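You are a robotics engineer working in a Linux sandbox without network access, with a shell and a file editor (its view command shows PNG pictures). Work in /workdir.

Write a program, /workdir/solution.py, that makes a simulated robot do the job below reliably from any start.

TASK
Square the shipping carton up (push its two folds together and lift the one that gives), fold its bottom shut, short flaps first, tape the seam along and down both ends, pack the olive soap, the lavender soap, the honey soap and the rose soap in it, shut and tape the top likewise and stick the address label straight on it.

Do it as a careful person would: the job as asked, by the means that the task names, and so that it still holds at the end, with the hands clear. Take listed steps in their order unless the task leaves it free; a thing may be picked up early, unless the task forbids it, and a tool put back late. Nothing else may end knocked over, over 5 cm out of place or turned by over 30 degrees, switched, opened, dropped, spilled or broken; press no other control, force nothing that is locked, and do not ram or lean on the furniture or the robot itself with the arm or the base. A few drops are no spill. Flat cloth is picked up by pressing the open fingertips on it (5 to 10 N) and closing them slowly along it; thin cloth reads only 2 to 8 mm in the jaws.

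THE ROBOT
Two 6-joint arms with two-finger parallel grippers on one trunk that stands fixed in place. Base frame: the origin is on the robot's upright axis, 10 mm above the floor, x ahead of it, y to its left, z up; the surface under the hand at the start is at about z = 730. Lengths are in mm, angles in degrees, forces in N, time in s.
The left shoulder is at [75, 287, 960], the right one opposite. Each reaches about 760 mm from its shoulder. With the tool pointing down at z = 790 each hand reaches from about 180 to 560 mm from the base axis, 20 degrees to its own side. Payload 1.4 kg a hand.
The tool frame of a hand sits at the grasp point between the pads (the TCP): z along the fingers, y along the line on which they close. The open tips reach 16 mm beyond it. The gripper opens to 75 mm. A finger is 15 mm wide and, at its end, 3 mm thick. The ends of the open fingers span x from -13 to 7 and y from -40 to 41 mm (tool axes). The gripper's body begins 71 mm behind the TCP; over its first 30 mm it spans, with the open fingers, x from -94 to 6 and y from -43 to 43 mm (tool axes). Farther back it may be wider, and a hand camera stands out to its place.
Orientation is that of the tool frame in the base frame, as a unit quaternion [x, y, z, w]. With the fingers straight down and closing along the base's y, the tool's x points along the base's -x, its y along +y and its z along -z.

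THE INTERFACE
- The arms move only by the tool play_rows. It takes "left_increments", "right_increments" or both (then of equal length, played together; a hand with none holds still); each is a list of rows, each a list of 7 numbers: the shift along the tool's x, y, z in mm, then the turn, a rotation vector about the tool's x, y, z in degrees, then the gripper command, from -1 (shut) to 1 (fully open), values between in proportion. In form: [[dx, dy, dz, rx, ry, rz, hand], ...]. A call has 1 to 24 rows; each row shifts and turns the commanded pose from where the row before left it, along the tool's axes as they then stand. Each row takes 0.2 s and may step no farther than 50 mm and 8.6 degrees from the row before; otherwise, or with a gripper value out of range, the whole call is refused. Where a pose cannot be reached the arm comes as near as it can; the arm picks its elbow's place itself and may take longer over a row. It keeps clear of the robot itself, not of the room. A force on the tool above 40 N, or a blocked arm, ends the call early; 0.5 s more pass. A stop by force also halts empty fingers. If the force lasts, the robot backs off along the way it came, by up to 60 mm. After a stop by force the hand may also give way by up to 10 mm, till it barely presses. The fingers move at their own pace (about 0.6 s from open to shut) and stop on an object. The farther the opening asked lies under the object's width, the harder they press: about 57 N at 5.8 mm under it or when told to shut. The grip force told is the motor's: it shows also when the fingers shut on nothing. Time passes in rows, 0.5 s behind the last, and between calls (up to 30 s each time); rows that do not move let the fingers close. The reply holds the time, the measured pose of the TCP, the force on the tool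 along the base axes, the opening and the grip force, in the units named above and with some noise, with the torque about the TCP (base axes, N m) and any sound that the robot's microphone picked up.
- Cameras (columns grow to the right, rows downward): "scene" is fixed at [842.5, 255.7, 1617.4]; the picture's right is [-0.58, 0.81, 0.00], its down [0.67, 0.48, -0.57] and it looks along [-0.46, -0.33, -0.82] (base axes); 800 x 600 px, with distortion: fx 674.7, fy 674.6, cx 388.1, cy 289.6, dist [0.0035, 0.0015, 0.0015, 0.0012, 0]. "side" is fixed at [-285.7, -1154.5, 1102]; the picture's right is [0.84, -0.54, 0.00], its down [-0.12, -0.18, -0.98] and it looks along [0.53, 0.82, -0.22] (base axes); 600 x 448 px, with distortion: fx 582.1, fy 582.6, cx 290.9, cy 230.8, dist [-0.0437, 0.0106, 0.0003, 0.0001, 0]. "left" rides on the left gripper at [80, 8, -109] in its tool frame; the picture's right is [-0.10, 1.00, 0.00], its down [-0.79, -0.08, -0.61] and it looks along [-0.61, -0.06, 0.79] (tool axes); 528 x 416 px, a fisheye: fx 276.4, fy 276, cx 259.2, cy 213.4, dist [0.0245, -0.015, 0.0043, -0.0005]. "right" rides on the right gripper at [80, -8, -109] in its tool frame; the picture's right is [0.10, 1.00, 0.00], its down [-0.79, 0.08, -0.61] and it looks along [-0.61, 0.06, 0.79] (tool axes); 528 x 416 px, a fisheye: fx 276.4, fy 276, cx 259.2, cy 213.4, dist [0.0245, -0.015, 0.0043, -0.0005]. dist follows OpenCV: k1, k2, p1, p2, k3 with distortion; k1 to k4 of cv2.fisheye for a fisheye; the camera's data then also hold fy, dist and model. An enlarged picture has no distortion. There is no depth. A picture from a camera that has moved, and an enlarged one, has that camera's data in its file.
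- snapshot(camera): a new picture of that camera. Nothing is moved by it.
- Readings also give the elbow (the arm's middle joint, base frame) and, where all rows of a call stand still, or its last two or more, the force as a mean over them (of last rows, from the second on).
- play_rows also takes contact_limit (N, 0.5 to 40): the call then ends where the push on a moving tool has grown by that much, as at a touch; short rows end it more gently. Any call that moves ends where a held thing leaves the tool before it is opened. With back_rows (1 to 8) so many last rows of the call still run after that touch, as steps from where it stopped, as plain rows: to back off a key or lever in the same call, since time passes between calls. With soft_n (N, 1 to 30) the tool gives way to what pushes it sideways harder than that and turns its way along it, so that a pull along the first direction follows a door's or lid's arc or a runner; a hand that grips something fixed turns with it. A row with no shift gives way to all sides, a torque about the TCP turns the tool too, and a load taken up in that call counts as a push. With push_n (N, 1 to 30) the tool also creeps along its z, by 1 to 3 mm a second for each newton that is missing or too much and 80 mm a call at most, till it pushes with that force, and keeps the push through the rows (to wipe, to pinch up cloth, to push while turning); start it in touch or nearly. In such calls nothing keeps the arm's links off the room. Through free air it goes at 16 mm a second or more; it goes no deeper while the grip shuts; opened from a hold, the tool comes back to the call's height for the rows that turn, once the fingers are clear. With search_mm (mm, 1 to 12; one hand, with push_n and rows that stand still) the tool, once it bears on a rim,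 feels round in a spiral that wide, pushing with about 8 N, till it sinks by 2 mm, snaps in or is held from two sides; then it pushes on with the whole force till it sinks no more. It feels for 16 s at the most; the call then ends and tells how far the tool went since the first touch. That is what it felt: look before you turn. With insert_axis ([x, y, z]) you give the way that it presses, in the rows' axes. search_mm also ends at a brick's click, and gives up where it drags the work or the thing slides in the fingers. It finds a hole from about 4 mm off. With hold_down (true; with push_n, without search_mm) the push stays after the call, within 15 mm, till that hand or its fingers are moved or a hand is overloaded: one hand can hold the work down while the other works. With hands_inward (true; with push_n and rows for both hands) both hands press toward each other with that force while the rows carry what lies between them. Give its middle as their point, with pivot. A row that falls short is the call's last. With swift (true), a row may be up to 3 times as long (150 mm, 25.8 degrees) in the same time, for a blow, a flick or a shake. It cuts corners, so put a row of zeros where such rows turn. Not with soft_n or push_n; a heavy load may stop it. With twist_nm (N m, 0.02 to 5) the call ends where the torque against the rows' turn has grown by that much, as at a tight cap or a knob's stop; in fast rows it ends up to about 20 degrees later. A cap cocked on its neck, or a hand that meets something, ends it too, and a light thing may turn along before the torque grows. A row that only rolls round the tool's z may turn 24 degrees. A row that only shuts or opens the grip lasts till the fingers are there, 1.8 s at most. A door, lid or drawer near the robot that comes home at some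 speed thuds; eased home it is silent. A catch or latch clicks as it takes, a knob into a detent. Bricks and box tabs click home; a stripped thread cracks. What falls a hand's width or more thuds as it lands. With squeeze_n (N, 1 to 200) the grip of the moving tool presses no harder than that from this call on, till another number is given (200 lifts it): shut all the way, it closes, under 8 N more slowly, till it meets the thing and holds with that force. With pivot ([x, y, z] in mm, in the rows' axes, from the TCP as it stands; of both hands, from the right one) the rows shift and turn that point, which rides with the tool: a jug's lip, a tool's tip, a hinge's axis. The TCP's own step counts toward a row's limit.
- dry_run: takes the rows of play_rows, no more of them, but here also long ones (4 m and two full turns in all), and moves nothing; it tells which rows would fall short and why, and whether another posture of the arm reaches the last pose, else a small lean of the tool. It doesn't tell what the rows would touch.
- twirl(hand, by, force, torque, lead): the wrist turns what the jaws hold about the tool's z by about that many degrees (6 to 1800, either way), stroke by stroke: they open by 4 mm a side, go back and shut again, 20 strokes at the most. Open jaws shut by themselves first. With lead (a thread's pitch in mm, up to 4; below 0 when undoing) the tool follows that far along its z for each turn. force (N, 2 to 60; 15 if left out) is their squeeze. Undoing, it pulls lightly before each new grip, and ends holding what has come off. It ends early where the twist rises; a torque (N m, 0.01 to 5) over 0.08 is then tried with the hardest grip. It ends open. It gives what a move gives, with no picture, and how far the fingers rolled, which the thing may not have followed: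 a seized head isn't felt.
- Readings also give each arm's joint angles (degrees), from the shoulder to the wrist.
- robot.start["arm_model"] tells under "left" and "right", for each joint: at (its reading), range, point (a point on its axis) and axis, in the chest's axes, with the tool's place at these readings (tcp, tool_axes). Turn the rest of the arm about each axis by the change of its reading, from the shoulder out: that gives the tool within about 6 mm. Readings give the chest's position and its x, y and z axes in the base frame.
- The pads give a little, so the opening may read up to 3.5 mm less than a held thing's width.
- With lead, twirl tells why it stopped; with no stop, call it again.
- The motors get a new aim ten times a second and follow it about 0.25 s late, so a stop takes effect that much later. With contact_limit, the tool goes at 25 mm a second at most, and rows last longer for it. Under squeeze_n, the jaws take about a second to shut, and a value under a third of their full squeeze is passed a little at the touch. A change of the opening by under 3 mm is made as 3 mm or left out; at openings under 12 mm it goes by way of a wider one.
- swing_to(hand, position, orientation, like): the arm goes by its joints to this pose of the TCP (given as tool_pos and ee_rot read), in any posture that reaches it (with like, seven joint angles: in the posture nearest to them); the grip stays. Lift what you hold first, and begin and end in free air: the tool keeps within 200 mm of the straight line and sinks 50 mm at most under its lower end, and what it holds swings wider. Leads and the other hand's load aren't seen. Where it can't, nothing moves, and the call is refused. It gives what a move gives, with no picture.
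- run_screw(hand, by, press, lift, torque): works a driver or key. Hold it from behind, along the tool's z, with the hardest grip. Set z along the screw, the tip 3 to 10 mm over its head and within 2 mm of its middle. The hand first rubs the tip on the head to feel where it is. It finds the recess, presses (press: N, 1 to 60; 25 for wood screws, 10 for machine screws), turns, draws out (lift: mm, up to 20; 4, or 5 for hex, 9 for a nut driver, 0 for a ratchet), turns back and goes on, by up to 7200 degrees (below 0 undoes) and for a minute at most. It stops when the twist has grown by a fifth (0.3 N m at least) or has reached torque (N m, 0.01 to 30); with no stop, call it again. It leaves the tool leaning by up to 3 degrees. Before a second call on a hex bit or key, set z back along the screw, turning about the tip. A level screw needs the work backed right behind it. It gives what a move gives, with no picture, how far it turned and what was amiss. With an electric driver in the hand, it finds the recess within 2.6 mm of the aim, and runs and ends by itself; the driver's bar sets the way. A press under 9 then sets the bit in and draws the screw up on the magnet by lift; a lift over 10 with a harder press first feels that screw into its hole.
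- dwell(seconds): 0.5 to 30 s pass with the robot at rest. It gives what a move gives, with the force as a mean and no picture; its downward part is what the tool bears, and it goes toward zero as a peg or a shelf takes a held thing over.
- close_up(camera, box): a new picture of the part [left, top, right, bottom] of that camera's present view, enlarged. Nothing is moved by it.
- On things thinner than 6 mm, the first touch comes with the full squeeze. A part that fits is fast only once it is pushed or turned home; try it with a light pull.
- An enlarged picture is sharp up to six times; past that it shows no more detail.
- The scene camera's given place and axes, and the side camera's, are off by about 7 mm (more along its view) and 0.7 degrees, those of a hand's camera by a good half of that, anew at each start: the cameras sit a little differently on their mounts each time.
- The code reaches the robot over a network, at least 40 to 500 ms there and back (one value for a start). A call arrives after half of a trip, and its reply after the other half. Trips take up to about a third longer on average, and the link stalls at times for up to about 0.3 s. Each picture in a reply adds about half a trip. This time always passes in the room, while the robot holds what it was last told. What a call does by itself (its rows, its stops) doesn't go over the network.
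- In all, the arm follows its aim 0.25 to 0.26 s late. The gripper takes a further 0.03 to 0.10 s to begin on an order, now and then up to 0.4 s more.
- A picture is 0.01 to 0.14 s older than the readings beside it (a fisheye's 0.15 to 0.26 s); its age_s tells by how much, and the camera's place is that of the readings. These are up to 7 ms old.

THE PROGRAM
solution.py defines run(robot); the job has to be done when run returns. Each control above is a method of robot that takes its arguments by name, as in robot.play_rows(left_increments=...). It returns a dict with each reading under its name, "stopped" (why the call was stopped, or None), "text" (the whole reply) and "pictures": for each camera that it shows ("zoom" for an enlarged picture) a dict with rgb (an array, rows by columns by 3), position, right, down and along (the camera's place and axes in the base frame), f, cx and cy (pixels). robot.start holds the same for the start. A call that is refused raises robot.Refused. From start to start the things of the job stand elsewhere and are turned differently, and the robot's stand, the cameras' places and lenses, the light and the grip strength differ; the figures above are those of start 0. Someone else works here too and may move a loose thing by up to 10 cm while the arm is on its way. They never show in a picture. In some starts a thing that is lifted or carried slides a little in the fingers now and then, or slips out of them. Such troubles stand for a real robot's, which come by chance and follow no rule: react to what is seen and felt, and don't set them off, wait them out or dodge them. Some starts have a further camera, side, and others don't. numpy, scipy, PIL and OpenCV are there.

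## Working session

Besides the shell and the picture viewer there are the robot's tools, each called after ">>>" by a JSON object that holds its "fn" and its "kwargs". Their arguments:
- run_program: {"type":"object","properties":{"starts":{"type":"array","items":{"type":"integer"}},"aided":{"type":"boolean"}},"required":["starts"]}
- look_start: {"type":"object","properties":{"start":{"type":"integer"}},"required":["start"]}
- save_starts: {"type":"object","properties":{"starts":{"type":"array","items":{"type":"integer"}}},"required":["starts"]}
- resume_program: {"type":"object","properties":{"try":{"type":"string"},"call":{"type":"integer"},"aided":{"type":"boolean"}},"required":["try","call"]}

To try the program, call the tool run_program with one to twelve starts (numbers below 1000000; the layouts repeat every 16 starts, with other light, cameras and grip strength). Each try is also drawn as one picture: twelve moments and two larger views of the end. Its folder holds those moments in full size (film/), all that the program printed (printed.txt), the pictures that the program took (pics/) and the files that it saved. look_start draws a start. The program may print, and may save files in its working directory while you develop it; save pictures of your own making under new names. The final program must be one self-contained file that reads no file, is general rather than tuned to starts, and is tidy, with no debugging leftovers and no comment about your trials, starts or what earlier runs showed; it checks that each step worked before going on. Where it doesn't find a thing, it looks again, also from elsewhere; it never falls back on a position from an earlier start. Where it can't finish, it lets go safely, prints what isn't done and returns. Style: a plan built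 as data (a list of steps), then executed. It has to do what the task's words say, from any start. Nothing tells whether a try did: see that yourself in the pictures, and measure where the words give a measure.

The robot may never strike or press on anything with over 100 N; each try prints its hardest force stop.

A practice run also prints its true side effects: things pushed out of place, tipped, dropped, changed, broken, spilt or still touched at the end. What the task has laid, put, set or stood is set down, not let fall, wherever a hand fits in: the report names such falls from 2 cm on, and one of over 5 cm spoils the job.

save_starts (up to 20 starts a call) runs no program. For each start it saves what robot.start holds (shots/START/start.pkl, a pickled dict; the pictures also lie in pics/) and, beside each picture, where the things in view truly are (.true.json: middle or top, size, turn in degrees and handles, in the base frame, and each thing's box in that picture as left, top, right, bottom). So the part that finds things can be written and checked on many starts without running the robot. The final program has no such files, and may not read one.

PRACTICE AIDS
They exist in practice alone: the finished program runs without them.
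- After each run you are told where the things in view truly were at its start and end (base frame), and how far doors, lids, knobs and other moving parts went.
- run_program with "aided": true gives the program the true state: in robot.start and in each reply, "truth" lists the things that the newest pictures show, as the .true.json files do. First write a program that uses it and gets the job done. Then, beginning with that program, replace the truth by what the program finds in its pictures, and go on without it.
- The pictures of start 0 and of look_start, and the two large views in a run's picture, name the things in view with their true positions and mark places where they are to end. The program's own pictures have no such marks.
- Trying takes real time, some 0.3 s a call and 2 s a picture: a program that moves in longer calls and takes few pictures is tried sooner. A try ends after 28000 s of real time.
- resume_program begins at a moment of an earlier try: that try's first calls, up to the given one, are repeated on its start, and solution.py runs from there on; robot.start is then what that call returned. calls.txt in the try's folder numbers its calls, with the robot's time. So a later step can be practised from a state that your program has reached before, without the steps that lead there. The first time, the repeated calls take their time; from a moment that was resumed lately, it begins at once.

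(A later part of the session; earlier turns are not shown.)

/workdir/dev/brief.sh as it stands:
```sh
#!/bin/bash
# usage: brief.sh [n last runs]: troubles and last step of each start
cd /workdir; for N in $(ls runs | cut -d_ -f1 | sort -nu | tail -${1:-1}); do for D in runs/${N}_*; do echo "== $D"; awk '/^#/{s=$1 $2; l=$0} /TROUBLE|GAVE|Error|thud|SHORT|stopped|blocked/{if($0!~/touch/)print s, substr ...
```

>>> {"fn": "run_program", "kwargs": {"starts": [80,82,84,85,86,89,91,92,94,95], "aided": true}}

```text
start 80: the program ran to its end; ended at 823 s after 453 calls; force stops 0; side effects: none; picture: runs/073_start80/film.png
truly, at the start (base frame, mm): shipping carton middle [339.0, -184.0, 732.0], turned -44.0 degrees; olive soap middle [295.0, 46.0, 747.0], turned -157.0 degrees; shipping carton inside top [312.0, -213.0, 809.0], turned -44.0 degrees; lavender soap middle [471.0, 208.0, 747.0], turned -164.0 degrees; honey soap middle [444.0, 40.0, 747.0], turned -55.0 degrees; rose soap middle [320.0, 248.0, 747.0], turned 90.0 degrees; address label middle [560.0, 27.0, 805.0], turned -119.0 degrees; shipping carton left wall middle [314.0, -160.0, 739.0], turned to 2.0 degrees (shut 90.0, open 0.0); shipping carton left bottom flap middle [258.0, -217.0, 739.0], turned to 0.0 degrees (shut 90.0, open 0.0); shipping carton left top flap middle [369.0, -102.0, 739.0], turned to 0.0 degrees (shut 90.0, open 0.0); shipping carton front bottom flap middle [281.0, -245.0, 732.0], turned to 0.0 degrees (shut 90.0, open 0.0); shipping carton front top flap middle [397.0, -124.0, 732.0], turned to 0.0 degrees (shut 90.0, open 0.0); shipping carton back wall middle [447.0, -288.0, 741.0], turned to 178.0 degrees (shut 90.0, open 0.0); shipping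 carton back bottom flap middle [389.0, -349.0, 741.0], turned to 0.0 degrees (shut 90.0, open 0.0); shipping carton back top flap middle [505.0, -228.0, 741.0], turned to 0.0 degrees (shut 90.0, open 0.0); shipping carton right bottom flap middle [417.0, -370.0, 735.0], turned to -0.0 degrees (shut 90.0, open 0.0)
truly, at the end (base frame, mm): shipping carton middle [398.0, -178.0, 852.0], turned -79.0 degrees; olive soap middle [565.0, 270.0, 747.0], turned 69.0 degrees; shipping carton inside top [473.0, -163.0, 891.0], turned -79.0 degrees; lavender soap middle [363.0, 369.0, 747.0], turned 170.0 degrees; honey soap middle [483.0, 306.0, 747.0], turned 70.0 degrees; rose soap middle [320.0, 248.0, 747.0], turned 90.0 degrees; address label middle [560.0, 27.0, 805.0], turned -119.0 degrees; shipping carton front bottom flap middle [436.0, -170.0, 897.0], turned to 90.1 degrees (shut 90.0, open 0.0); shipping carton right bottom flap middle [489.0, -236.0, 893.0], turned to 90.0 degrees (shut 90.0, open 0.0); shipping carton right wall middle [495.0, -274.0, 852.0], turned to 88.8 degrees (shut 90.0, open 0.0); shipping carton back bottom flap middle [512.0, -158.0, 897.0], turned to 90.3 degrees (shut 90.0, open 0.0); shipping carton left bottom flap middle [459.0, -92.0, 893.0], turned to 90.0 degrees (shut 90.0, open 0.0); shipping carton front top flap middle [397.0, -178.0, 768.0], turned to -1.0 degrees (shut 90.0, open 0.0); shipping carton right top flap middle [495.0, -275.0, 772.0], turned to -0.7 degrees (shut 90.0, open 0.0); shipping carton left wall middle [452.0, -55.0, 852.0], turned to 88.8 degrees (shut 90.0, open 0.0); shipping carton back wall middle [549.0, -151.0, 851.0], turned to 91.2 degrees (shut 90.0, open 0.0)
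truly, parts that move: shipping carton left wall turns from 90 (shut) to 0 (open) degrees: 2 at the start, 2 to 135 on the way, 88.8 at the end; shipping carton left bottom flap turns from 90 (shut) to 0 (open) degrees: 0 at the start, 0 to 118.5 on the way, 90 at the end; shipping carton left top flap turns from 90 (shut) to 0 (open) degrees: 0 at the start, 0 to 3 on the way, 1.3 at the end; shipping carton front bottom flap turns from 90 (shut) to 0 (open) degrees: 0 at the start, -2 to 90.3 on the way, 90.1 at the end; shipping carton front top flap turns from 90 (shut) to 0 (open) degrees: 0 at the start, -2.4 to 1.2 on the way, -1 at the end; shipping carton back wall turns from 90 (shut) to 0 (open) degrees: 178 at the start, 45 to 178 on the way, 91.2 at the end; shipping carton back bottom flap turns from 90 (shut) to 0 (open) degrees: 0 at the start, -4.3 to 90.3 on the way, 90.3 at the end; shipping carton back top flap turns from 90 (shut) to 0 (open) degrees: 0 at the start, 0 to 17.6 on the way, 7.7 at the end
Could not move the soaps out of the way: stopped in row 4 (left hand): the held thing left the tool; the commanded pose is now the measured one
Could not roll the carton onto its side: the carton has not rolled
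Could not roll the carton onto its side: the carton has not rolled
Could not roll the carton onto its side: the carton has not rolled
Could not roll the carton onto its side: the carton has not rolled

start 82: the program ran to its end; ended at 1509 s after 835 calls; force stops 0; side effects: so label is still touched; so label does not stay where it was left; picture: runs/073_start82/film.png
truly, at the start (base frame, mm): olive soap middle [378.0, 62.0, 749.0], turned 11.0 degrees; shipping carton inside top [456.0, -119.0, 811.0], turned -82.0 degrees; lavender soap middle [336.0, 229.0, 749.0], turned -124.0 degrees; honey soap middle [502.0, 80.0, 749.0], turned 4.0 degrees; rose soap middle [489.0, 169.0, 749.0], turned 10.0 degrees; address label middle [604.0, 130.0, 807.0], turned -82.0 degrees; shipping carton left bottom flap middle [411.0, -90.0, 740.0], turned to 0.0 degrees (shut 90.0, open 0.0); shipping carton front bottom flap middle [412.0, -125.0, 734.0], turned to 0.0 degrees (shut 90.0, open 0.0); shipping carton left wall middle [490.0, -78.0, 740.0], turned to 2.0 degrees (shut 90.0, open 0.0); shipping carton back bottom flap middle [434.0, -274.0, 743.0], turned to 0.0 degrees (shut 90.0, open 0.0); shipping carton left top flap middle [569.0, -67.0, 740.0], turned to 0.0 degrees (shut 90.0, open 0.0); shipping carton front top flap middle [578.0, -101.0, 734.0], turned to 0.0 degrees (shut 90.0, open 0.0); shipping carton right bottom flap middle [443.0, -308.0, 737.0], turned to -0.0 degrees (shut 90.0, open 0.0); shipping carton back wall middle [517.0, -261.0, 743.0], turned to 178.0 degrees (shut 90.0, open 0.0); shipping carton right wall middle [522.0, -296.0, 737.0], turned to 2.0 degrees (shut 90.0, open 0.0); shipping carton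 back top flap middle [600.0, -249.0, 743.0], turned to 0.0 degrees (shut 90.0, open 0.0)
truly, at the end (base frame, mm): shipping carton middle [541.0, -98.0, 780.0], turned -47.0 degrees; olive soap middle [531.0, -181.0, 756.0], turned 132.0 degrees; shipping carton inside top [485.0, -150.0, 740.0], turned -47.0 degrees; lavender soap middle [464.0, -108.0, 756.0], turned -47.0 degrees; honey soap middle [532.0, -189.0, 789.0], turned 131.0 degrees; rose soap middle [461.0, -111.0, 789.0], turned 133.0 degrees; address label middle [326.0, 271.0, 993.0], turned 0.0 degrees; shipping carton back top flap middle [461.0, -181.0, 825.0], turned to 90.3 degrees (shut 90.0, open 0.0); shipping carton back wall middle [433.0, -207.0, 780.0], turned to 92.6 degrees (shut 90.0, open 0.0); shipping carton left top flap middle [438.0, -98.0, 821.0], turned to 90.0 degrees (shut 90.0, open 0.0); shipping carton right top flap middle [536.0, -208.0, 821.0], turned to 90.0 degrees (shut 90.0, open 0.0); shipping carton front top flap middle [513.0, -124.0, 825.0], turned to 90.3 degrees (shut 90.0, open 0.0); shipping carton left wall middle [410.0, -71.0, 780.0], turned to 87.4 degrees (shut 90.0, open 0.0); shipping carton back bottom flap middle [461.0, -181.0, 734.0], turned to 90.0 degrees (shut 90.0, open 0.0); shipping carton right wall middle [563.0, -235.0, 780.0], turned to 87.4 degrees (shut 90.0, open 0.0); shipping carton left bottom flap middle [438.0, -98.0, 738.0], turned to 89.7 degrees (shut 90.0, open 0.0)
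truly, parts that move: shipping carton left bottom flap turns from 90 (shut) to 0 (open) degrees: 0 at the start, 0 to 120.4 on the way, 89.7 at the end; shipping carton front bottom flap turns from 90 (shut) to 0 (open) degrees: 0 at the start, -2 to 90.3 on the way, 90 at the end; shipping carton left wall turns from 90 (shut) to 0 (open) degrees: 2 at the start, 2 to 135 on the way, 87.4 at the end; shipping carton back bottom flap turns from 90 (shut) to 0 (open) degrees: 0 at the start, -2.5 to 90.3 on the way, 90 at the end; shipping carton left top flap turns from 90 (shut) to 0 (open) degrees: 0 at the start, 0 to 101 on the way, 90 at the end; shipping carton front top flap turns from 90 (shut) to 0 (open) degrees: 0 at the start, -20.7 to 90.3 on the way, 90.3 at the end; shipping carton right bottom flap turns from 90 (shut) to 0 (open) degrees: -0 at the start, -0 to 125.6 on the way, 89.7 at the end; shipping carton back wall turns from 90 (shut) to 0 (open) degrees: 178 at the start, 45 to 178 on the way, 92.6 at the end
Could not tape the bottom: the gun is no longer under the hand
Could not tape the bottom: the gun is no longer under the hand
Could not roll the carton onto its side: the carton has not rolled
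Could not fold the first short top flap: a short flap is jammed
Could not stick the label on: the label is not in the fingers
Could not stick the label on: the label is not to be seen
Could not stick the label on: the label is not to be seen
Could not stick the label on: the label is not to be seen

start 84: the program ran to its end; ended at 1459 s after 735 calls; force stops 0; side effects: none; picture: runs/073_start84/film.png
truly, at the start (base frame, mm): shipping carton middle [359.0, -79.0, 752.0], turned -89.0 degrees; olive soap middle [266.0, 109.0, 766.0], turned 4.0 degrees; shipping carton inside top [320.0, -80.0, 828.0], turned -89.0 degrees; lavender soap middle [244.0, 250.0, 766.0], turned -32.0 degrees; honey soap middle [393.0, 88.0, 766.0], turned 168.0 degrees; rose soap middle [474.0, 270.0, 766.0], turned 86.0 degrees; address label middle [498.0, 149.0, 825.0], turned -89.0 degrees; shipping carton left bottom flap middle [279.0, -45.0, 758.0], turned to 0.0 degrees (shut 90.0, open 0.0); shipping carton front bottom flap middle [276.0, -80.0, 752.0], turned to 0.0 degrees (shut 90.0, open 0.0); shipping carton left wall middle [359.0, -44.0, 758.0], turned to 2.0 degrees (shut 90.0, open 0.0); shipping carton back bottom flap middle [279.0, -230.0, 761.0], turned to 0.0 degrees (shut 90.0, open 0.0); shipping carton left top flap middle [439.0, -42.0, 758.0], turned to 0.0 degrees (shut 90.0, open 0.0); shipping carton back wall middle [362.0, -229.0, 761.0], turned to 178.0 degrees (shut 90.0, open 0.0); shipping carton front top flap middle [443.0, -77.0, 752.0], turned to 0.0 degrees (shut 90.0, open 0.0); shipping carton right bottom flap middle [283.0, -265.0, 754.0], turned to -0.0 degrees (shut 90.0, open 0.0); shipping carton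 right wall middle [363.0, -264.0, 754.0], turned to 2.0 degrees (shut 90.0, open 0.0)
truly, at the end (base frame, mm): shipping carton middle [494.0, -119.0, 797.0], turned -49.0 degrees; shipping carton inside top [436.0, -170.0, 758.0], turned -49.0 degrees; lavender soap middle [421.0, -124.0, 773.0], turned -47.0 degrees; honey soap middle [487.0, -204.0, 806.0], turned -51.0 degrees; rose soap middle [415.0, -127.0, 806.0], turned -49.0 degrees; address label middle [591.0, 241.0, 750.0], turned 96.0 degrees; shipping carton back top flap middle [410.0, -198.0, 843.0], turned to 90.3 degrees (shut 90.0, open 0.0); shipping carton back wall middle [381.0, -223.0, 797.0], turned to 91.4 degrees (shut 90.0, open 0.0); shipping carton right top flap middle [485.0, -227.0, 839.0], turned to 90.0 degrees (shut 90.0, open 0.0); shipping carton left top flap middle [390.0, -115.0, 839.0], turned to 90.0 degrees (shut 90.0, open 0.0); shipping carton front top flap middle [465.0, -145.0, 843.0], turned to 90.3 degrees (shut 90.0, open 0.0); shipping carton right wall middle [511.0, -256.0, 797.0], turned to 88.6 degrees (shut 90.0, open 0.0); shipping carton back bottom flap middle [410.0, -198.0, 752.0], turned to 90.0 degrees (shut 90.0, open 0.0); shipping carton left wall middle [364.0, -87.0, 797.0], turned to 88.6 degrees (shut 90.0, open 0.0); red tape gun middle [421.0, -467.0, 779.0], turned 12.0 degrees; shipping carton right bottom flap middle [485.0, -227.0, 755.0], turned to 89.7 degrees (shut 90.0, open 0.0)
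truly, parts that move: shipping carton left bottom flap turns from 90 (shut) to 0 (open) degrees: 0 at the start, 0 to 117.6 on the way, 89.7 at the end; shipping carton front bottom flap turns from 90 (shut) to 0 (open) degrees: 0 at the start, -2 to 90.3 on the way, 90 at the end; shipping carton left wall turns from 90 (shut) to 0 (open) degrees: 2 at the start, 2 to 135 on the way, 88.6 at the end; shipping carton back bottom flap turns from 90 (shut) to 0 (open) degrees: 0 at the start, -3.9 to 90.3 on the way, 90 at the end; shipping carton left top flap turns from 90 (shut) to 0 (open) degrees: 0 at the start, 0 to 101 on the way, 90 at the end; shipping carton back wall turns from 90 (shut) to 0 (open) degrees: 178 at the start, 45 to 178 on the way, 91.4 at the end; shipping carton front top flap turns from 90 (shut) to 0 (open) degrees: 0 at the start, -1.6 to 90.3 on the way, 90.3 at the end; shipping carton right bottom flap turns from 90 (shut) to 0 (open) degrees: -0 at the start, -0 to 126.2 on the way, 89.7 at the end
Could not pack soap 1 of 4: stopped in row 3 (left hand): the held thing left the tool; the commanded pose is now the measured one
Could not stick the label on: the label is not in the fingers
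Could not smooth the label down: the label is not on the carton
Could not smooth the label down: the label is not on the carton
Could not smooth the label down: the label is not on the carton
Could not smooth the label down: the label is not on the carton

start 85: the program ran to its end; ended at 1438 s after 823 calls; force stops 0; side effects: so label is still touched; picture: runs/073_start85/film.png
truly, at the start (base frame, mm): shipping carton middle [401.0, -272.0, 746.0], turned -91.0 degrees; olive soap middle [611.0, -16.0, 761.0], turned 19.0 degrees; shipping carton inside top [361.0, -271.0, 823.0], turned -91.0 degrees; lavender soap middle [478.0, 59.0, 761.0], turned -28.0 degrees; honey soap middle [386.0, 126.0, 761.0], turned -104.0 degrees; rose soap middle [430.0, -64.0, 761.0], turned -99.0 degrees; address label middle [609.0, -186.0, 819.0], turned -88.0 degrees; shipping carton left bottom flap middle [322.0, -235.0, 753.0], turned to 0.0 degrees (shut 90.0, open 0.0); shipping carton front bottom flap middle [317.0, -270.0, 746.0], turned to 0.0 degrees (shut 90.0, open 0.0); shipping carton left wall middle [402.0, -237.0, 753.0], turned to 2.0 degrees (shut 90.0, open 0.0); shipping carton left top flap middle [482.0, -239.0, 753.0], turned to 0.0 degrees (shut 90.0, open 0.0); shipping carton front top flap middle [485.0, -274.0, 746.0], turned to 0.0 degrees (shut 90.0, open 0.0); shipping carton back bottom flap middle [314.0, -420.0, 755.0], turned to 0.0 degrees (shut 90.0, open 0.0); shipping carton back wall middle [397.0, -422.0, 755.0], turned to 178.0 degrees (shut 90.0, open 0.0); shipping carton right bottom flap middle [317.0, -455.0, 749.0], turned to -0.0 degrees (shut 90.0, open 0.0); shipping carton right wall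 middle [397.0, -457.0, 749.0], turned to 2.0 degrees (shut 90.0, open 0.0)
truly, at the end (base frame, mm): shipping carton middle [543.0, -375.0, 792.0], turned -95.0 degrees; olive soap middle [480.0, -425.0, 768.0], turned -94.0 degrees; shipping carton inside top [467.0, -368.0, 752.0], turned -95.0 degrees; lavender soap middle [478.0, -319.0, 768.0], turned 87.0 degrees; honey soap middle [480.0, -428.0, 801.0], turned -95.0 degrees; rose soap middle [484.0, -322.0, 801.0], turned 87.0 degrees; address label middle [311.0, -253.0, 980.0], turned -150.0 degrees; shipping carton back top flap middle [428.0, -371.0, 837.0], turned to 90.3 degrees (shut 90.0, open 0.0); shipping carton left top flap middle [474.0, -298.0, 834.0], turned to 90.0 degrees (shut 90.0, open 0.0); shipping carton back wall middle [390.0, -368.0, 792.0], turned to 92.6 degrees (shut 90.0, open 0.0); shipping carton front top flap middle [505.0, -371.0, 837.0], turned to 90.3 degrees (shut 90.0, open 0.0); shipping carton right top flap middle [458.0, -445.0, 834.0], turned to 90.0 degrees (shut 90.0, open 0.0); shipping carton left wall middle [476.0, -260.0, 792.0], turned to 87.4 degrees (shut 90.0, open 0.0); shipping carton back bottom flap middle [428.0, -371.0, 746.0], turned to 90.0 degrees (shut 90.0, open 0.0); shipping carton left bottom flap middle [474.0, -298.0, 750.0], turned to 89.7 degrees (shut 90.0, open 0.0); shipping carton right wall middle [456.0, -483.0, 792.0], turned to 87.4 degrees (shut 90.0, open 0.0)
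truly, parts that move: shipping carton left bottom flap turns from 90 (shut) to 0 (open) degrees: 0 at the start, 0 to 119 on the way, 89.7 at the end; shipping carton front bottom flap turns from 90 (shut) to 0 (open) degrees: 0 at the start, -1.9 to 90.3 on the way, 90 at the end; shipping carton left wall turns from 90 (shut) to 0 (open) degrees: 2 at the start, 2 to 135 on the way, 87.4 at the end; shipping carton left top flap turns from 90 (shut) to 0 (open) degrees: 0 at the start, 0 to 101 on the way, 90 at the end; shipping carton front top flap turns from 90 (shut) to 0 (open) degrees: 0 at the start, -2 to 90.3 on the way, 90.3 at the end; shipping carton back bottom flap turns from 90 (shut) to 0 (open) degrees: 0 at the start, -3.8 to 90.3 on the way, 90 at the end; shipping carton back wall turns from 90 (shut) to 0 (open) degrees: 178 at the start, 45 to 178 on the way, 92.6 at the end; shipping carton right bottom flap turns from 90 (shut) to 0 (open) degrees: -0 at the start, -0 to 130.5 on the way, 89.7 at the end
Could not pack soap 1 of 4: the olive has been moved
Could not stick the label on: the label is not in the fingers
Could not stick the label on: the label is not to be seen
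Could not stick the label on: the label is not to be seen
Could not stick the label on: the label is not to be seen

start 86: the program ran to its end; ended at 649 s after 378 calls; force stops 0; side effects: none; picture: runs/073_start86/film.png
truly, at the start (base frame, mm): shipping carton middle [485.0, -192.0, 738.0], turned -54.0 degrees; olive soap middle [400.0, 18.0, 753.0], turned 35.0 degrees; shipping carton inside top [453.0, -216.0, 815.0], turned -54.0 degrees; lavender soap middle [531.0, 22.0, 753.0], turned -22.0 degrees; honey soap middle [545.0, 196.0, 753.0], turned -164.0 degrees; rose soap middle [573.0, 100.0, 753.0], turned -12.0 degrees; address label middle [650.0, -15.0, 811.0], turned -88.0 degrees; shipping carton left bottom flap middle [400.0, -211.0, 745.0], turned to 0.0 degrees (shut 90.0, open 0.0); shipping carton left wall middle [464.0, -164.0, 745.0], turned to 2.0 degrees (shut 90.0, open 0.0); shipping carton front bottom flap middle [418.0, -242.0, 738.0], turned to 0.0 degrees (shut 90.0, open 0.0); shipping carton left top flap middle [529.0, -117.0, 745.0], turned to 0.0 degrees (shut 90.0, open 0.0); shipping carton front top flap middle [553.0, -143.0, 738.0], turned to 0.0 degrees (shut 90.0, open 0.0); shipping carton back bottom flap middle [506.0, -363.0, 747.0], turned to 0.0 degrees (shut 90.0, open 0.0); shipping carton back wall middle [574.0, -313.0, 747.0], turned to 178.0 degrees (shut 90.0, open 0.0); shipping carton right bottom flap middle [530.0, -389.0, 741.0], turned to -0.0 degrees (shut 90.0, open 0.0); shipping carton back top flap middle [641.0, -264.0, 747.0], turned to 0.0 degrees (shut 90.0, open 0.0)
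truly, at the end (base frame, mm): shipping carton middle [426.0, -155.0, 858.0], turned -53.0 degrees; olive soap middle [440.0, 278.0, 753.0], turned -111.0 degrees; shipping carton inside top [488.0, -109.0, 897.0], turned -53.0 degrees; lavender soap middle [540.0, 355.0, 753.0], turned 89.0 degrees; honey soap middle [539.0, 237.0, 753.0], turned -112.0 degrees; rose soap middle [633.0, 216.0, 753.0], turned 49.0 degrees; address label middle [650.0, -15.0, 811.0], turned -88.0 degrees; shipping carton front bottom flap middle [450.0, -137.0, 926.0], turned to 53.1 degrees (shut 90.0, open 0.0); shipping carton right bottom flap middle [535.0, -170.0, 900.0], turned to 88.8 degrees (shut 90.0, open 0.0); shipping carton left bottom flap middle [444.0, -53.0, 900.0], turned to 88.8 degrees (shut 90.0, open 0.0); shipping carton front top flap middle [427.0, -154.0, 774.0], turned to 1.3 degrees (shut 90.0, open 0.0); shipping carton right wall middle [556.0, -201.0, 858.0], turned to 87.4 degrees (shut 90.0, open 0.0); shipping carton back bottom flap middle [529.0, -87.0, 926.0], turned to 53.1 degrees (shut 90.0, open 0.0); shipping carton left wall middle [423.0, -22.0, 858.0], turned to 87.4 degrees (shut 90.0, open 0.0); shipping carton right top flap middle [556.0, -202.0, 778.0], turned to -0.5 degrees (shut 90.0, open 0.0); shipping carton back wall middle [553.0, -68.0, 858.0], turned to 92.6 degrees (shut 90.0, open 0.0)
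truly, parts that move: shipping carton left bottom flap turns from 90 (shut) to 0 (open) degrees: 0 at the start, 0 to 125 on the way, 88.8 at the end; shipping carton left wall turns from 90 (shut) to 0 (open) degrees: 2 at the start, 2 to 135 on the way, 87.4 at the end; shipping carton front bottom flap turns from 90 (shut) to 0 (open) degrees: 0 at the start, -1.9 to 90.3 on the way, 53.1 at the end; shipping carton left top flap turns from 90 (shut) to 0 (open) degrees: 0 at the start, 0 to 3.6 on the way, 1.2 at the end; shipping carton front top flap turns from 90 (shut) to 0 (open) degrees: 0 at the start, -0.8 to 1.5 on the way, 1.3 at the end; shipping carton back bottom flap turns from 90 (shut) to 0 (open) degrees: 0 at the start, -3.2 to 90.3 on the way, 53.1 at the end; shipping carton back wall turns from 90 (shut) to 0 (open) degrees: 178 at the start, 45 to 178 on the way, 92.6 at the end; shipping carton right bottom flap turns from 90 (shut) to 0 (open) degrees: -0 at the start, -0 to 131.4 on the way, 88.8 at the end
Could not tape the bottom: stopped in row 10 (right hand): the held thing left the tool; the commanded pose is now the measured one
Could not tape the bottom: the gun is not to be seen
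Could not tape the bottom: the gun is not to be seen
Could not tape the bottom: the gun is not to be seen

start 89: the program ran to its end; ended at 511 s after 300 calls; force stops 0; side effects: none; picture: runs/073_start89/film.png
truly, at the start (base frame, mm): shipping carton middle [466.0, 47.0, 743.0], turned -77.0 degrees; olive soap middle [471.0, 233.0, 758.0], turned -67.0 degrees; shipping carton inside top [427.0, 37.0, 820.0], turned -77.0 degrees; lavender soap middle [287.0, 339.0, 758.0], turned -73.0 degrees; honey soap middle [432.0, 400.0, 758.0], turned 10.0 degrees; rose soap middle [332.0, 203.0, 758.0], turned -107.0 degrees; address label middle [553.0, 299.0, 816.0], turned -77.0 degrees; shipping carton left bottom flap middle [380.0, 62.0, 750.0], turned to 0.0 degrees (shut 90.0, open 0.0); shipping carton front bottom flap middle [384.0, 27.0, 743.0], turned to 0.0 degrees (shut 90.0, open 0.0); shipping carton left wall middle [458.0, 81.0, 750.0], turned to 2.0 degrees (shut 90.0, open 0.0); shipping carton back bottom flap middle [419.0, -119.0, 752.0], turned to 0.0 degrees (shut 90.0, open 0.0); shipping carton right bottom flap middle [431.0, -152.0, 746.0], turned to -0.0 degrees (shut 90.0, open 0.0); shipping carton back wall middle [501.0, -99.0, 752.0], turned to 178.0 degrees (shut 90.0, open 0.0); shipping carton left top flap middle [536.0, 99.0, 750.0], turned to 0.0 degrees (shut 90.0, open 0.0); label feeder middle [590.0, 308.0, 779.0], turned -77.0 degrees; shipping carton front top flap middle [548.0, 66.0, 743.0], turned to 0.0 degrees (shut 90.0, open 0.0)
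truly, at the end (base frame, mm): shipping carton middle [423.0, -160.0, 863.0], turned -53.0 degrees; olive soap middle [535.0, 481.0, 758.0], turned 129.0 degrees; shipping carton inside top [485.0, -114.0, 902.0], turned -53.0 degrees; lavender soap middle [287.0, 339.0, 758.0], turned -73.0 degrees; honey soap middle [432.0, 400.0, 758.0], turned 10.0 degrees; rose soap middle [332.0, 203.0, 758.0], turned -107.0 degrees; address label middle [553.0, 299.0, 816.0], turned -77.0 degrees; shipping carton front bottom flap middle [448.0, -142.0, 932.0], turned to 52.6 degrees (shut 90.0, open 0.0); shipping carton right bottom flap middle [529.0, -173.0, 906.0], turned to 87.4 degrees (shut 90.0, open 0.0); shipping carton left bottom flap middle [441.0, -55.0, 906.0], turned to 87.4 degrees (shut 90.0, open 0.0); shipping carton front top flap middle [424.0, -159.0, 779.0], turned to 1.4 degrees (shut 90.0, open 0.0); shipping carton right wall middle [552.0, -203.0, 863.0], turned to 89.6 degrees (shut 90.0, open 0.0); shipping carton back bottom flap middle [522.0, -86.0, 932.0], turned to 52.7 degrees (shut 90.0, open 0.0); shipping carton left wall middle [418.0, -24.0, 863.0], turned to 89.6 degrees (shut 90.0, open 0.0); shipping carton right top flap middle [552.0, -203.0, 783.0], turned to 0.6 degrees (shut 90.0, open 0.0); label feeder middle [590.0, 308.0, 779.0], turned -77.0 degrees
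truly, parts that move: shipping carton left bottom flap turns from 90 (shut) to 0 (open) degrees: 0 at the start, 0 to 120.3 on the way, 87.4 at the end; shipping carton front bottom flap turns from 90 (shut) to 0 (open) degrees: 0 at the start, -2 to 90.3 on the way, 52.6 at the end; shipping carton left wall turns from 90 (shut) to 0 (open) degrees: 2 at the start, 2 to 135 on the way, 89.6 at the end; shipping carton back bottom flap turns from 90 (shut) to 0 (open) degrees: 0 at the start, -4.6 to 90.3 on the way, 52.7 at the end; shipping carton right bottom flap turns from 90 (shut) to 0 (open) degrees: -0 at the start, -0 to 123.2 on the way, 87.4 at the end; shipping carton back wall turns from 90 (shut) to 0 (open) degrees: 178 at the start, 45 to 178 on the way, 90.4 at the end; shipping carton left top flap turns from 90 (shut) to 0 (open) degrees: 0 at the start, 0 to 5.6 on the way, 1.2 at the end; shipping carton front top flap turns from 90 (shut) to 0 (open) degrees: 0 at the start, -0.6 to 1.5 on the way, 1.4 at the end
Could not tape the bottom: stopped in row 10 (right hand): the held thing left the tool; the commanded pose is now the measured one
Could not tape the bottom: no hand can turn the tape gun
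Could not tape the bottom: no hand can turn the tape gun
Could not tape the bottom: no hand can turn the tape gun

start 91: the program ran to its end; ended at 652 s after 332 calls; force stops 0; side effects: none; picture: runs/073_start91/film.png
truly, at the start (base frame, mm): shipping carton middle [442.0, -265.0, 747.0], turned -53.0 degrees; olive soap middle [426.0, -40.0, 761.0], turned 149.0 degrees; shipping carton inside top [411.0, -289.0, 823.0], turned -53.0 degrees; lavender soap middle [389.0, 200.0, 761.0], turned -176.0 degrees; honey soap middle [569.0, 176.0, 761.0], turned 146.0 degrees; rose soap middle [340.0, 56.0, 761.0], turned -107.0 degrees; address label middle [612.0, 9.0, 820.0], turned -130.0 degrees; shipping carton left bottom flap middle [357.0, -285.0, 753.0], turned to 0.0 degrees (shut 90.0, open 0.0); shipping carton left wall middle [421.0, -237.0, 753.0], turned to 2.0 degrees (shut 90.0, open 0.0); shipping carton front bottom flap middle [375.0, -315.0, 747.0], turned to 0.0 degrees (shut 90.0, open 0.0); shipping carton left top flap middle [485.0, -189.0, 753.0], turned to 0.0 degrees (shut 90.0, open 0.0); shipping carton front top flap middle [509.0, -214.0, 747.0], turned to 0.0 degrees (shut 90.0, open 0.0); shipping carton back bottom flap middle [466.0, -435.0, 756.0], turned to 0.0 degrees (shut 90.0, open 0.0); shipping carton back wall middle [533.0, -384.0, 756.0], turned to 178.0 degrees (shut 90.0, open 0.0); shipping carton back top flap middle [600.0, -334.0, 756.0], turned to 0.0 degrees (shut 90.0, open 0.0); shipping carton right bottom flap middle [490.0, -461.0, 749.0], turned to -0.0 degrees (shut 90.0, open 0.0)
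truly, at the end (base frame, mm): shipping carton middle [414.0, -153.0, 866.0], turned -63.0 degrees; olive soap middle [391.0, 306.0, 761.0], turned 170.0 degrees; shipping carton inside top [482.0, -118.0, 906.0], turned -63.0 degrees; lavender soap middle [389.0, 200.0, 761.0], turned -176.0 degrees; honey soap middle [569.0, 176.0, 761.0], turned 146.0 degrees; rose soap middle [512.0, 303.0, 761.0], turned 89.0 degrees; address label middle [612.0, 9.0, 820.0], turned -130.0 degrees; shipping carton front bottom flap middle [441.0, -139.0, 935.0], turned to 52.7 degrees (shut 90.0, open 0.0); shipping carton right bottom flap middle [515.0, -183.0, 910.0], turned to 87.7 degrees (shut 90.0, open 0.0); shipping carton right wall middle [533.0, -216.0, 866.0], turned to 90.6 degrees (shut 90.0, open 0.0); shipping carton front top flap middle [414.0, -153.0, 783.0], turned to 0.7 degrees (shut 90.0, open 0.0); shipping carton left bottom flap middle [448.0, -51.0, 910.0], turned to 87.6 degrees (shut 90.0, open 0.0); shipping carton back bottom flap middle [523.0, -94.0, 936.0], turned to 51.1 degrees (shut 90.0, open 0.0); shipping carton right top flap middle [533.0, -216.0, 787.0], turned to -0.0 degrees (shut 90.0, open 0.0); shipping carton left wall middle [431.0, -17.0, 866.0], turned to 90.6 degrees (shut 90.0, open 0.0); shipping carton back wall middle [550.0, -81.0, 866.0], turned to 89.4 degrees (shut 90.0, open 0.0)
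truly, parts that move: shipping carton left bottom flap turns from 90 (shut) to 0 (open) degrees: 0 at the start, 0 to 115.7 on the way, 87.6 at the end; shipping carton left wall turns from 90 (shut) to 0 (open) degrees: 2 at the start, 2 to 135 on the way, 90.6 at the end; shipping carton front bottom flap turns from 90 (shut) to 0 (open) degrees: 0 at the start, -1.9 to 90.3 on the way, 52.7 at the end; shipping carton left top flap turns from 90 (shut) to 0 (open) degrees: 0 at the start, 0 to 1.5 on the way, 1.2 at the end; shipping carton front top flap turns from 90 (shut) to 0 (open) degrees: 0 at the start, -0.9 to 1.5 on the way, 0.7 at the end; shipping carton back bottom flap turns from 90 (shut) to 0 (open) degrees: 0 at the start, -3.5 to 90.3 on the way, 51.1 at the end; shipping carton back wall turns from 90 (shut) to 0 (open) degrees: 178 at the start, 45 to 178 on the way, 89.4 at the end; shipping carton back top flap turns from 90 (shut) to 0 (open) degrees: 0 at the start, 0 to 2.5 on the way, 0.9 at the end
Could not tape the bottom: the left hand has no clear way to the carton's corner
Could not tape the bottom: the left hand has no clear way to the carton's corner
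Could not tape the bottom: the left hand has no clear way to the carton's corner
Could not tape the bottom: the left hand has no clear way to the carton's corner

start 92: the program ran to its end; ended at 1498 s after 780 calls; force stops 0; side effects: so label is still touched; picture: runs/073_start92/film.png
truly, at the start (base frame, mm): olive soap middle [591.0, 197.0, 748.0], turned 173.0 degrees; shipping carton inside top [508.0, -110.0, 810.0], turned -116.0 degrees; lavender soap middle [419.0, 137.0, 748.0], turned 16.0 degrees; honey soap middle [568.0, 60.0, 748.0], turned 77.0 degrees; rose soap middle [496.0, 291.0, 748.0], turned 67.0 degrees; address label middle [704.0, 11.0, 806.0], turned -95.0 degrees; shipping carton front bottom flap middle [468.0, -91.0, 733.0], turned to 0.0 degrees (shut 90.0, open 0.0); shipping carton back bottom flap middle [403.0, -226.0, 742.0], turned to 0.0 degrees (shut 90.0, open 0.0); shipping carton left bottom flap middle [487.0, -61.0, 740.0], turned to 0.0 degrees (shut 90.0, open 0.0); shipping carton right bottom flap middle [391.0, -259.0, 736.0], turned to -0.0 degrees (shut 90.0, open 0.0); shipping carton back wall middle [478.0, -262.0, 742.0], turned to 178.0 degrees (shut 90.0, open 0.0); shipping carton left wall middle [559.0, -96.0, 740.0], turned to 2.0 degrees (shut 90.0, open 0.0); shipping carton right wall middle [463.0, -294.0, 736.0], turned to 2.0 degrees (shut 90.0, open 0.0); shipping carton front top flap middle [619.0, -164.0, 733.0], turned to 0.0 degrees (shut 90.0, open 0.0); shipping carton left top flap middle [631.0, -131.0, 740.0], turned to 0.0 degrees (shut 90.0, open 0.0); shipping carton back top flap middle [554.0, -299.0, 742.0], turned to 0.0 degrees (shut 90.0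, open 0.0)
truly, at the end (base frame, mm): shipping carton middle [525.0, -135.0, 779.0], turned -54.0 degrees; olive soap middle [512.0, -211.0, 755.0], turned 128.0 degrees; shipping carton inside top [462.0, -180.0, 739.0], turned -54.0 degrees; lavender soap middle [441.0, -131.0, 755.0], turned 127.0 degrees; honey soap middle [498.0, -221.0, 788.0], turned -55.0 degrees; rose soap middle [433.0, -137.0, 788.0], turned -52.0 degrees; address label middle [312.0, 327.0, 981.0], turned 91.0 degrees; shipping carton back top flap middle [433.0, -206.0, 824.0], turned to 90.3 degrees (shut 90.0, open 0.0); shipping carton back wall middle [402.0, -228.0, 779.0], turned to 91.5 degrees (shut 90.0, open 0.0); shipping carton left top flap middle [421.0, -121.0, 821.0], turned to 90.0 degrees (shut 90.0, open 0.0); shipping carton right top flap middle [506.0, -242.0, 821.0], turned to 90.0 degrees (shut 90.0, open 0.0); shipping carton front top flap middle [494.0, -157.0, 824.0], turned to 90.3 degrees (shut 90.0, open 0.0); shipping carton back bottom flap middle [433.0, -206.0, 733.0], turned to 90.0 degrees (shut 90.0, open 0.0); shipping carton left wall middle [398.0, -91.0, 779.0], turned to 88.5 degrees (shut 90.0, open 0.0); shipping carton right wall middle [529.0, -272.0, 779.0], turned to 88.5 degrees (shut 90.0, open 0.0); shipping carton left bottom flap middle [421.0, -121.0, 737.0], turned to 89.7 degrees (shut 90.0, open 0.0)
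truly, parts that move: shipping carton front bottom flap turns from 90 (shut) to 0 (open) degrees: 0 at the start, -2 to 90.3 on the way, 90 at the end; shipping carton back bottom flap turns from 90 (shut) to 0 (open) degrees: 0 at the start, -3.6 to 90.3 on the way, 90 at the end; shipping carton left bottom flap turns from 90 (shut) to 0 (open) degrees: 0 at the start, 0 to 115.3 on the way, 89.7 at the end; shipping carton right bottom flap turns from 90 (shut) to 0 (open) degrees: -0 at the start, -0 to 124.3 on the way, 89.7 at the end; shipping carton back wall turns from 90 (shut) to 0 (open) degrees: 178 at the start, 45.6 to 178 on the way, 91.5 at the end; shipping carton left wall turns from 90 (shut) to 0 (open) degrees: 2 at the start, 2 to 134.4 on the way, 88.5 at the end; shipping carton right wall turns from 90 (shut) to 0 (open) degrees: 2 at the start, 2 to 134.4 on the way, 88.5 at the end; shipping carton front top flap turns from 90 (shut) to 0 (open) degrees: 0 at the start, -1.2 to 90.3 on the way, 90.3 at the end
Could not move the soaps out of the way: the lavender has been moved
Could not pack soap 4 of 4: stopped in row 3 (left hand): the held thing left the tool; the commanded pose is now the measured one
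Could not stick the label on: the label is not in the fingers
Could not stick the label on: the label is not to be seen
Could not stick the label on: the label is not to be seen
Could not stick the label on: the label is not to be seen

start 94: the program ran to its end; ended at 698 s after 393 calls; force stops 0; side effects: none; picture: runs/073_start94/film.png
truly, at the start (base frame, mm): shipping carton middle [264.0, -144.0, 749.0], turned -117.0 degrees; olive soap middle [309.0, 34.0, 764.0], turned 154.0 degrees; shipping carton inside top [229.0, -126.0, 826.0], turned -117.0 degrees; lavender soap middle [445.0, 166.0, 764.0], turned -27.0 degrees; honey soap middle [448.0, -31.0, 764.0], turned -17.0 degrees; rose soap middle [511.0, 50.0, 764.0], turned -135.0 degrees; address label middle [611.0, 55.0, 822.0], turned -122.0 degrees; shipping carton left top flap middle [351.0, -150.0, 756.0], turned to 0.0 degrees (shut 90.0, open 0.0); shipping carton front top flap middle [339.0, -183.0, 749.0], turned to 0.0 degrees (shut 90.0, open 0.0); shipping carton left wall middle [280.0, -113.0, 756.0], turned to 2.0 degrees (shut 90.0, open 0.0); shipping carton back top flap middle [270.0, -316.0, 758.0], turned to 0.0 degrees (shut 90.0, open 0.0); shipping carton back wall middle [196.0, -278.0, 758.0], turned to 178.0 degrees (shut 90.0, open 0.0); shipping carton left bottom flap middle [209.0, -77.0, 756.0], turned to 0.0 degrees (shut 90.0, open 0.0); shipping carton front bottom flap middle [190.0, -106.0, 749.0], turned to 0.0 degrees (shut 90.0, open 0.0); shipping carton back bottom flap middle [121.0, -240.0, 758.0], turned to 0.0 degrees (shut 90.0, open 0.0); red tape gun middle [244.0, -503.0, 776.0], turned -22.0 degrees
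truly, at the end (base frame, mm): shipping carton middle [329.0, -216.0, 869.0], turned -72.0 degrees; olive soap middle [465.0, 285.0, 764.0], turned -111.0 degrees; lavender soap middle [545.0, 247.0, 764.0], turned -110.0 degrees; honey soap middle [423.0, 186.0, 764.0], turned -31.0 degrees; rose soap middle [643.0, 205.0, 764.0], turned -150.0 degrees; address label middle [611.0, 55.0, 822.0], turned -122.0 degrees; shipping carton front bottom flap middle [358.0, -207.0, 937.0], turned to 53.0 degrees (shut 90.0, open 0.0); shipping carton right bottom flap middle [427.0, -266.0, 911.0], turned to 88.7 degrees (shut 90.0, open 0.0); shipping carton back bottom flap middle [449.0, -185.0, 939.0], turned to 50.1 degrees (shut 90.0, open 0.0); shipping carton right wall middle [437.0, -302.0, 869.0], turned to 87.5 degrees (shut 90.0, open 0.0); shipping carton left bottom flap middle [379.0, -126.0, 911.0], turned to 88.8 degrees (shut 90.0, open 0.0); shipping carton front top flap middle [329.0, -216.0, 785.0], turned to 0.1 degrees (shut 90.0, open 0.0); shipping carton back wall middle [477.0, -176.0, 869.0], turned to 92.5 degrees (shut 90.0, open 0.0); shipping carton left wall middle [369.0, -89.0, 869.0], turned to 87.5 degrees (shut 90.0, open 0.0); shipping carton right top flap middle [437.0, -303.0, 789.0], turned to -0.1 degrees (shut 90.0, open 0.0); shipping carton left top flap middle [370.0, -90.0, 789.0], turned to 1.1 degrees (shut 90.0, open 0.0)
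truly, parts that move: shipping carton left top flap turns from 90 (shut) to 0 (open) degrees: 0 at the start, 0 to 1.2 on the way, 1.1 at the end; shipping carton front top flap turns from 90 (shut) to 0 (open) degrees: 0 at the start, -0.5 to 1.5 on the way, 0.1 at the end; shipping carton left wall turns from 90 (shut) to 0 (open) degrees: 2 at the start, 2 to 133.3 on the way, 87.5 at the end; shipping carton back top flap turns from 90 (shut) to 0 (open) degrees: 0 at the start, 0 to 2.2 on the way, 2 at the end; shipping carton back wall turns from 90 (shut) to 0 (open) degrees: 178 at the start, 46.7 to 178 on the way, 92.5 at the end; shipping carton left bottom flap turns from 90 (shut) to 0 (open) degrees: 0 at the start, 0 to 121.9 on the way, 88.8 at the end; shipping carton front bottom flap turns from 90 (shut) to 0 (open) degrees: 0 at the start, -1.9 to 90.3 on the way, 53 at the end; shipping carton back bottom flap turns from 90 (shut) to 0 (open) degrees: 0 at the start, -5 to 90.3 on the way, 50.1 at the end
Could not tape the bottom: the left hand has no clear way to the carton's corner
Could not tape the bottom: the left hand has no clear way to the carton's corner
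Could not tape the bottom: the left hand has no clear way to the carton's corner
Could not tape the bottom: the left hand has no clear way to the carton's corner

start 95: the program ran to its end; ended at 615 s after 349 calls; force stops 0; side effects: none; picture: runs/073_start95/film.png
truly, at the start (base frame, mm): shipping carton middle [371.0, -282.0, 746.0], turned -12.0 degrees; olive soap middle [279.0, -11.0, 761.0], turned -34.0 degrees; shipping carton inside top [363.0, -321.0, 823.0], turned -12.0 degrees; lavender soap middle [301.0, 153.0, 761.0], turned 93.0 degrees; honey soap middle [473.0, -40.0, 761.0], turned -30.0 degrees; rose soap middle [486.0, 67.0, 761.0], turned -26.0 degrees; address label middle [592.0, -61.0, 819.0], turned -75.0 degrees; shipping carton left wall middle [337.0, -275.0, 753.0], turned to 2.0 degrees (shut 90.0, open 0.0); shipping carton left top flap middle [354.0, -197.0, 753.0], turned to 0.0 degrees (shut 90.0, open 0.0); shipping carton left bottom flap middle [320.0, -353.0, 753.0], turned to 0.0 degrees (shut 90.0, open 0.0); shipping carton front top flap middle [389.0, -200.0, 746.0], turned to 0.0 degrees (shut 90.0, open 0.0); shipping carton front bottom flap middle [354.0, -364.0, 746.0], turned to 0.0 degrees (shut 90.0, open 0.0); shipping carton back wall middle [518.0, -313.0, 755.0], turned to 178.0 degrees (shut 90.0, open 0.0); shipping carton back top flap middle [535.0, -231.0, 755.0], turned to 0.0 degrees (shut 90.0, open 0.0); shipping carton back bottom flap middle [501.0, -395.0, 755.0], turned to 0.0 degrees (shut 90.0, open 0.0); shipping carton right bottom flap middle [536.0, -399.0, 749.0], turned to -0.0 degrees (shut 90.0, open 0.0)
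truly, at the end (base frame, mm): shipping carton middle [347.0, -214.0, 866.0], turned -57.0 degrees; olive soap middle [317.0, 273.0, 761.0], turned -10.0 degrees; shipping carton inside top [411.0, -172.0, 906.0], turned -57.0 degrees; lavender soap middle [301.0, 153.0, 761.0], turned 93.0 degrees; honey soap middle [437.0, 214.0, 761.0], turned 70.0 degrees; rose soap middle [538.0, 174.0, 761.0], turned 50.0 degrees; address label middle [592.0, -61.0, 819.0], turned -75.0 degrees; shipping carton front bottom flap middle [372.0, -197.0, 935.0], turned to 52.8 degrees (shut 90.0, open 0.0); shipping carton right bottom flap middle [453.0, -235.0, 909.0], turned to 88.2 degrees (shut 90.0, open 0.0); shipping carton left bottom flap middle [372.0, -112.0, 909.0], turned to 88.2 degrees (shut 90.0, open 0.0); shipping carton back bottom flap middle [452.0, -150.0, 935.0], turned to 52.7 degrees (shut 90.0, open 0.0); shipping carton right wall middle [473.0, -268.0, 866.0], turned to 88.6 degrees (shut 90.0, open 0.0); shipping carton front top flap middle [347.0, -214.0, 782.0], turned to 1.0 degrees (shut 90.0, open 0.0); shipping carton left wall middle [352.0, -80.0, 866.0], turned to 88.6 degrees (shut 90.0, open 0.0); shipping carton back wall middle [478.0, -134.0, 866.0], turned to 91.4 degrees (shut 90.0, open 0.0); shipping carton right top flap middle [473.0, -268.0, 786.0], turned to 0.0 degrees (shut 90.0, open 0.0)
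truly, parts that move: shipping carton left wall turns from 90 (shut) to 0 (open) degrees: 2 at the start, 2 to 135 on the way, 88.6 at the end; shipping carton left top flap turns from 90 (shut) to 0 (open) degrees: 0 at the start, 0 to 3.5 on the way, 1.2 at the end; shipping carton left bottom flap turns from 90 (shut) to 0 (open) degrees: 0 at the start, 0 to 118.8 on the way, 88.2 at the end; shipping carton front top flap turns from 90 (shut) to 0 (open) degrees: 0 at the start, -0.1 to 1.5 on the way, 1 at the end; shipping carton front bottom flap turns from 90 (shut) to 0 (open) degrees: 0 at the start, -1.9 to 90.3 on the way, 52.8 at the end; shipping carton back wall turns from 90 (shut) to 0 (open) degrees: 178 at the start, 45 to 178 on the way, 91.4 at the end; shipping carton back top flap turns from 90 (shut) to 0 (open) degrees: 0 at the start, 0 to 2.9 on the way, 0.7 at the end; shipping carton back bottom flap turns from 90 (shut) to 0 (open) degrees: 0 at the start, -3.1 to 90.3 on the way, 52.7 at the end
Could not tape the bottom: stopped in row 15 (right hand): the held thing left the tool; the commanded pose is now the measured one
Could not tape the bottom: the gun is not to be seen
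Could not tape the bottom: the gun is not to be seen
Could not tape the bottom: the gun is not to be seen
```

```bash
cd /workdir; cp -r src old/src_073; dev/brief.sh | cut -c1-200
```

```text
== runs/073_start80
#2[60]   [71] stopped in row 4 (left hand): the held thing left the tool
#2[60] TROUBLE [71] stopped in row 4 (left hand): the held thing left the tool; the commanded pose is now the measured one @make_room>shift_soap>carry_soap>leave_soap>travel>swing>move>play
#12[325] TROUBLE [356] the carton has not rolled @roll_box
#12[325] TROUBLE [383] the carton has not rolled @roll_box
#12[325] TROUBLE [421] the carton has not rolled @roll_box
#12[325] TROUBLE [448] the carton has not rolled @roll_box
#12[325] GAVE UP
#12 [325] 568s roll the carton onto its side
== runs/073_start82
#11[240] TROUBLE [247] the gun is no longer under the hand @tape>take_gun>slide_gun>grip_gun>hover
#11[240] TROUBLE [262] the gun is no longer under the hand @tape>take_gun>slide_gun>grip_gun>hover
#12[340] TROUBLE [371] the carton has not rolled @roll_box
#20[539] TROUBLE [542] a short flap is jammed @fold_short
  label slip 0,0,0,19 19 0.0 0.0
  label slip 0,0,0,19 19 0.0 0.0
  label slip 0,0,0,19 19 0.0 0.0
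#25[730] TROUBLE [751] the label is not in the fingers @stick_label
#25[730] TROUBLE [778] the label is not to be seen @stick_label>peel_label>clear_feeder>see
#25[730] TROUBLE [804] the label is not to be seen @stick_label>peel_label>clear_feeder>see
#25[730] TROUBLE [830] the label is not to be seen @stick_label>peel_label>clear_feeder>see
#25[730] GAVE UP
#25 [730] 1339s stick the label on
== runs/073_start84
#15[375]   [386] stopped in row 3 (left hand): the held thing left the tool
#15[375] TROUBLE [386] stopped in row 3 (left hand): the held thing left the tool; the commanded pose is now the measured one @pack>carry_soap>move>play
#15[375]   [388] stopped in row 1 (left hand): the held thing left the tool
  label slip 0,0,0,29 29 0.0 0.0
  label slip 0,0,0,29 29 0.0 0.0
  label slip 0,0,0,29 29 0.0 0.0
#25[638] TROUBLE [659] the label is not in the fingers @stick_label
  label slip 16,0,0,24 9 0.34 0.09
  stuck -25,-38,0 0.0
#26[695] TROUBLE [699] the label is not on the carton @smooth_label>see_label
  stuck -23,-38,0 0.0
#26[695] TROUBLE [711] the label is not on the carton @smooth_label>see_label
  stuck -24,-38,1 0.0
#26[695] TROUBLE [721] the label is not on the carton @smooth_label>see_label
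  stuck -23,-38,1 0.0
#26[695] TROUBLE [731] the label is not on the carton @smooth_label>see_label
#26[695] GAVE UP
#26 [695] 1394s smooth the label down
== runs/073_start85
#15[399] TROUBLE [407] the olive has been moved @pack>fetch_soap>shift_soap>carry_soap>hover
  label slip 0,0,0,39 39 0.0 0.0
  label slip 0,0,0,39 39 0.0 0.0
  label slip 0,0,0,39 39 0.0 0.0
#25[702] TROUBLE [736] the label is not in the fingers @stick_label
#25[702] TROUBLE [763] the label is not to be seen @stick_label>peel_label>clear_feeder>see
#25[702] TROUBLE [790] the label is not to be seen @stick_label>peel_label>clear_feeder>see
#25[702] TROUBLE [817] the label is not to be seen @stick_label>peel_label>clear_feeder>see
#25[702] GAVE UP
#25 [702] 1247s stick the label on
== runs/073_start86
#11[258]   [290] heard: snap, thud / stopped in row 10 (right hand): the held thing left the tool
#11[258] TROUBLE [290] stopped in row 10 (right hand): the held thing left the tool; the commanded pose is now the measured one @tape>draw>move>play
#11[258] TROUBLE [321] the gun is not to be seen @tape>take_gun>see
#11[258] TROUBLE [347] the gun is not to be seen @tape>take_gun>see
#11[258] TROUBLE [373] the gun is not to be seen @tape>take_gun>see
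#11[258] GAVE UP
#11 [258] 453s tape the bottom
== runs/073_start89
#11[212]   [244] heard: snap, thud / stopped in row 10 (right hand): the held thing left the tool
#11[212] TROUBLE [244] stopped in row 10 (right hand): the held thing left the tool; the commanded pose is now the measured one @tape>draw>move>play
#11[212] TROUBLE [275] no hand can turn the tape gun @tape>take_gun>slide_gun
#11[212] TROUBLE [286] no hand can turn the tape gun @tape>take_gun>slide_gun
#11[212] TROUBLE [296] no hand can turn the tape gun @tape>take_gun>slide_gun
#11[212] GAVE UP
#11 [212] 376s tape the bottom
== runs/073_start91
#11[229] TROUBLE [241] the left hand has no clear way to the carton's corner @tape>brace_way
#11[229] TROUBLE [268] the left hand has no clear way to the carton's corner @tape>brace_way
#11[229] TROUBLE [294] the left hand has no clear way to the carton's corner @tape>brace_way
#11[229] TROUBLE [320] the left hand has no clear way to the carton's corner @tape>brace_way
#11[229] GAVE UP
#11 [229] 480s tape the bottom
== runs/073_start92
#2[60] TROUBLE [83] the lavender has been moved @make_room>shift_soap>carry_soap>hover
#11[259]   [301] right SHORT: row 5 (row 5: other arm; short by 8.0 mm and 0.0 degrees)
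#18[480]   [489] stopped in row 3 (left hand): the held thing left the tool
#18[480] TROUBLE [489] stopped in row 3 (left hand): the held thing left the tool; the commanded pose is now the measured one @pack>carry_soap>move>play
  label slip 0,0,0,19 19 0.02 0.0
  label slip 0,0,0,20 19 0.02 0.0
  label slip 0,0,0,19 19 0.0 0.0
#25[676] TROUBLE [696] the label is not in the fingers @stick_label
#25[676] TROUBLE [723] the label is not to be seen @stick_label>peel_label>clear_feeder>see
#25[676] TROUBLE [749] the label is not to be seen @stick_label>peel_label>clear_feeder>see
#25[676] TROUBLE [775] the label is not to be seen @stick_label>peel_label>clear_feeder>see
#25[676] GAVE UP
#25 [676] 1316s stick the label on
== runs/073_start94
#11[275] TROUBLE [296] the left hand has no clear way to the carton's corner @tape>brace_way
#11[275] TROUBLE [325] the left hand has no clear way to the carton's corner @tape>brace_way
#11[275] TROUBLE [353] the left hand has no clear way to the carton's corner @tape>brace_way
#11[275] TROUBLE [381] the left hand has no clear way to the carton's corner @tape>brace_way
#11[275] GAVE UP
#11 [275] 506s tape the bottom
== runs/073_start95
#10[212]   [225] right SHORT: row 3 (row 3: joint 4 at its end (1 is at the shoulder); short by 10.0 mm and 3.0 degrees)
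#11[242]   [258] heard: thud / stopped in row 15 (right hand): the held thing left the tool
#11[242] TROUBLE [258] stopped in row 15 (right hand): the held thing left the tool; the commanded pose is now the measured one @tape>travel>swing>move>play
#11[242] TROUBLE [290] the gun is not to be seen @tape>take_gun>see
#11[242] TROUBLE [317] the gun is not to be seen @tape>take_gun>see
#11[242] TROUBLE [344] the gun is not to be seen @tape>take_gun>see
#11[242] GAVE UP
#11 [242] 432s tape the bottom
```

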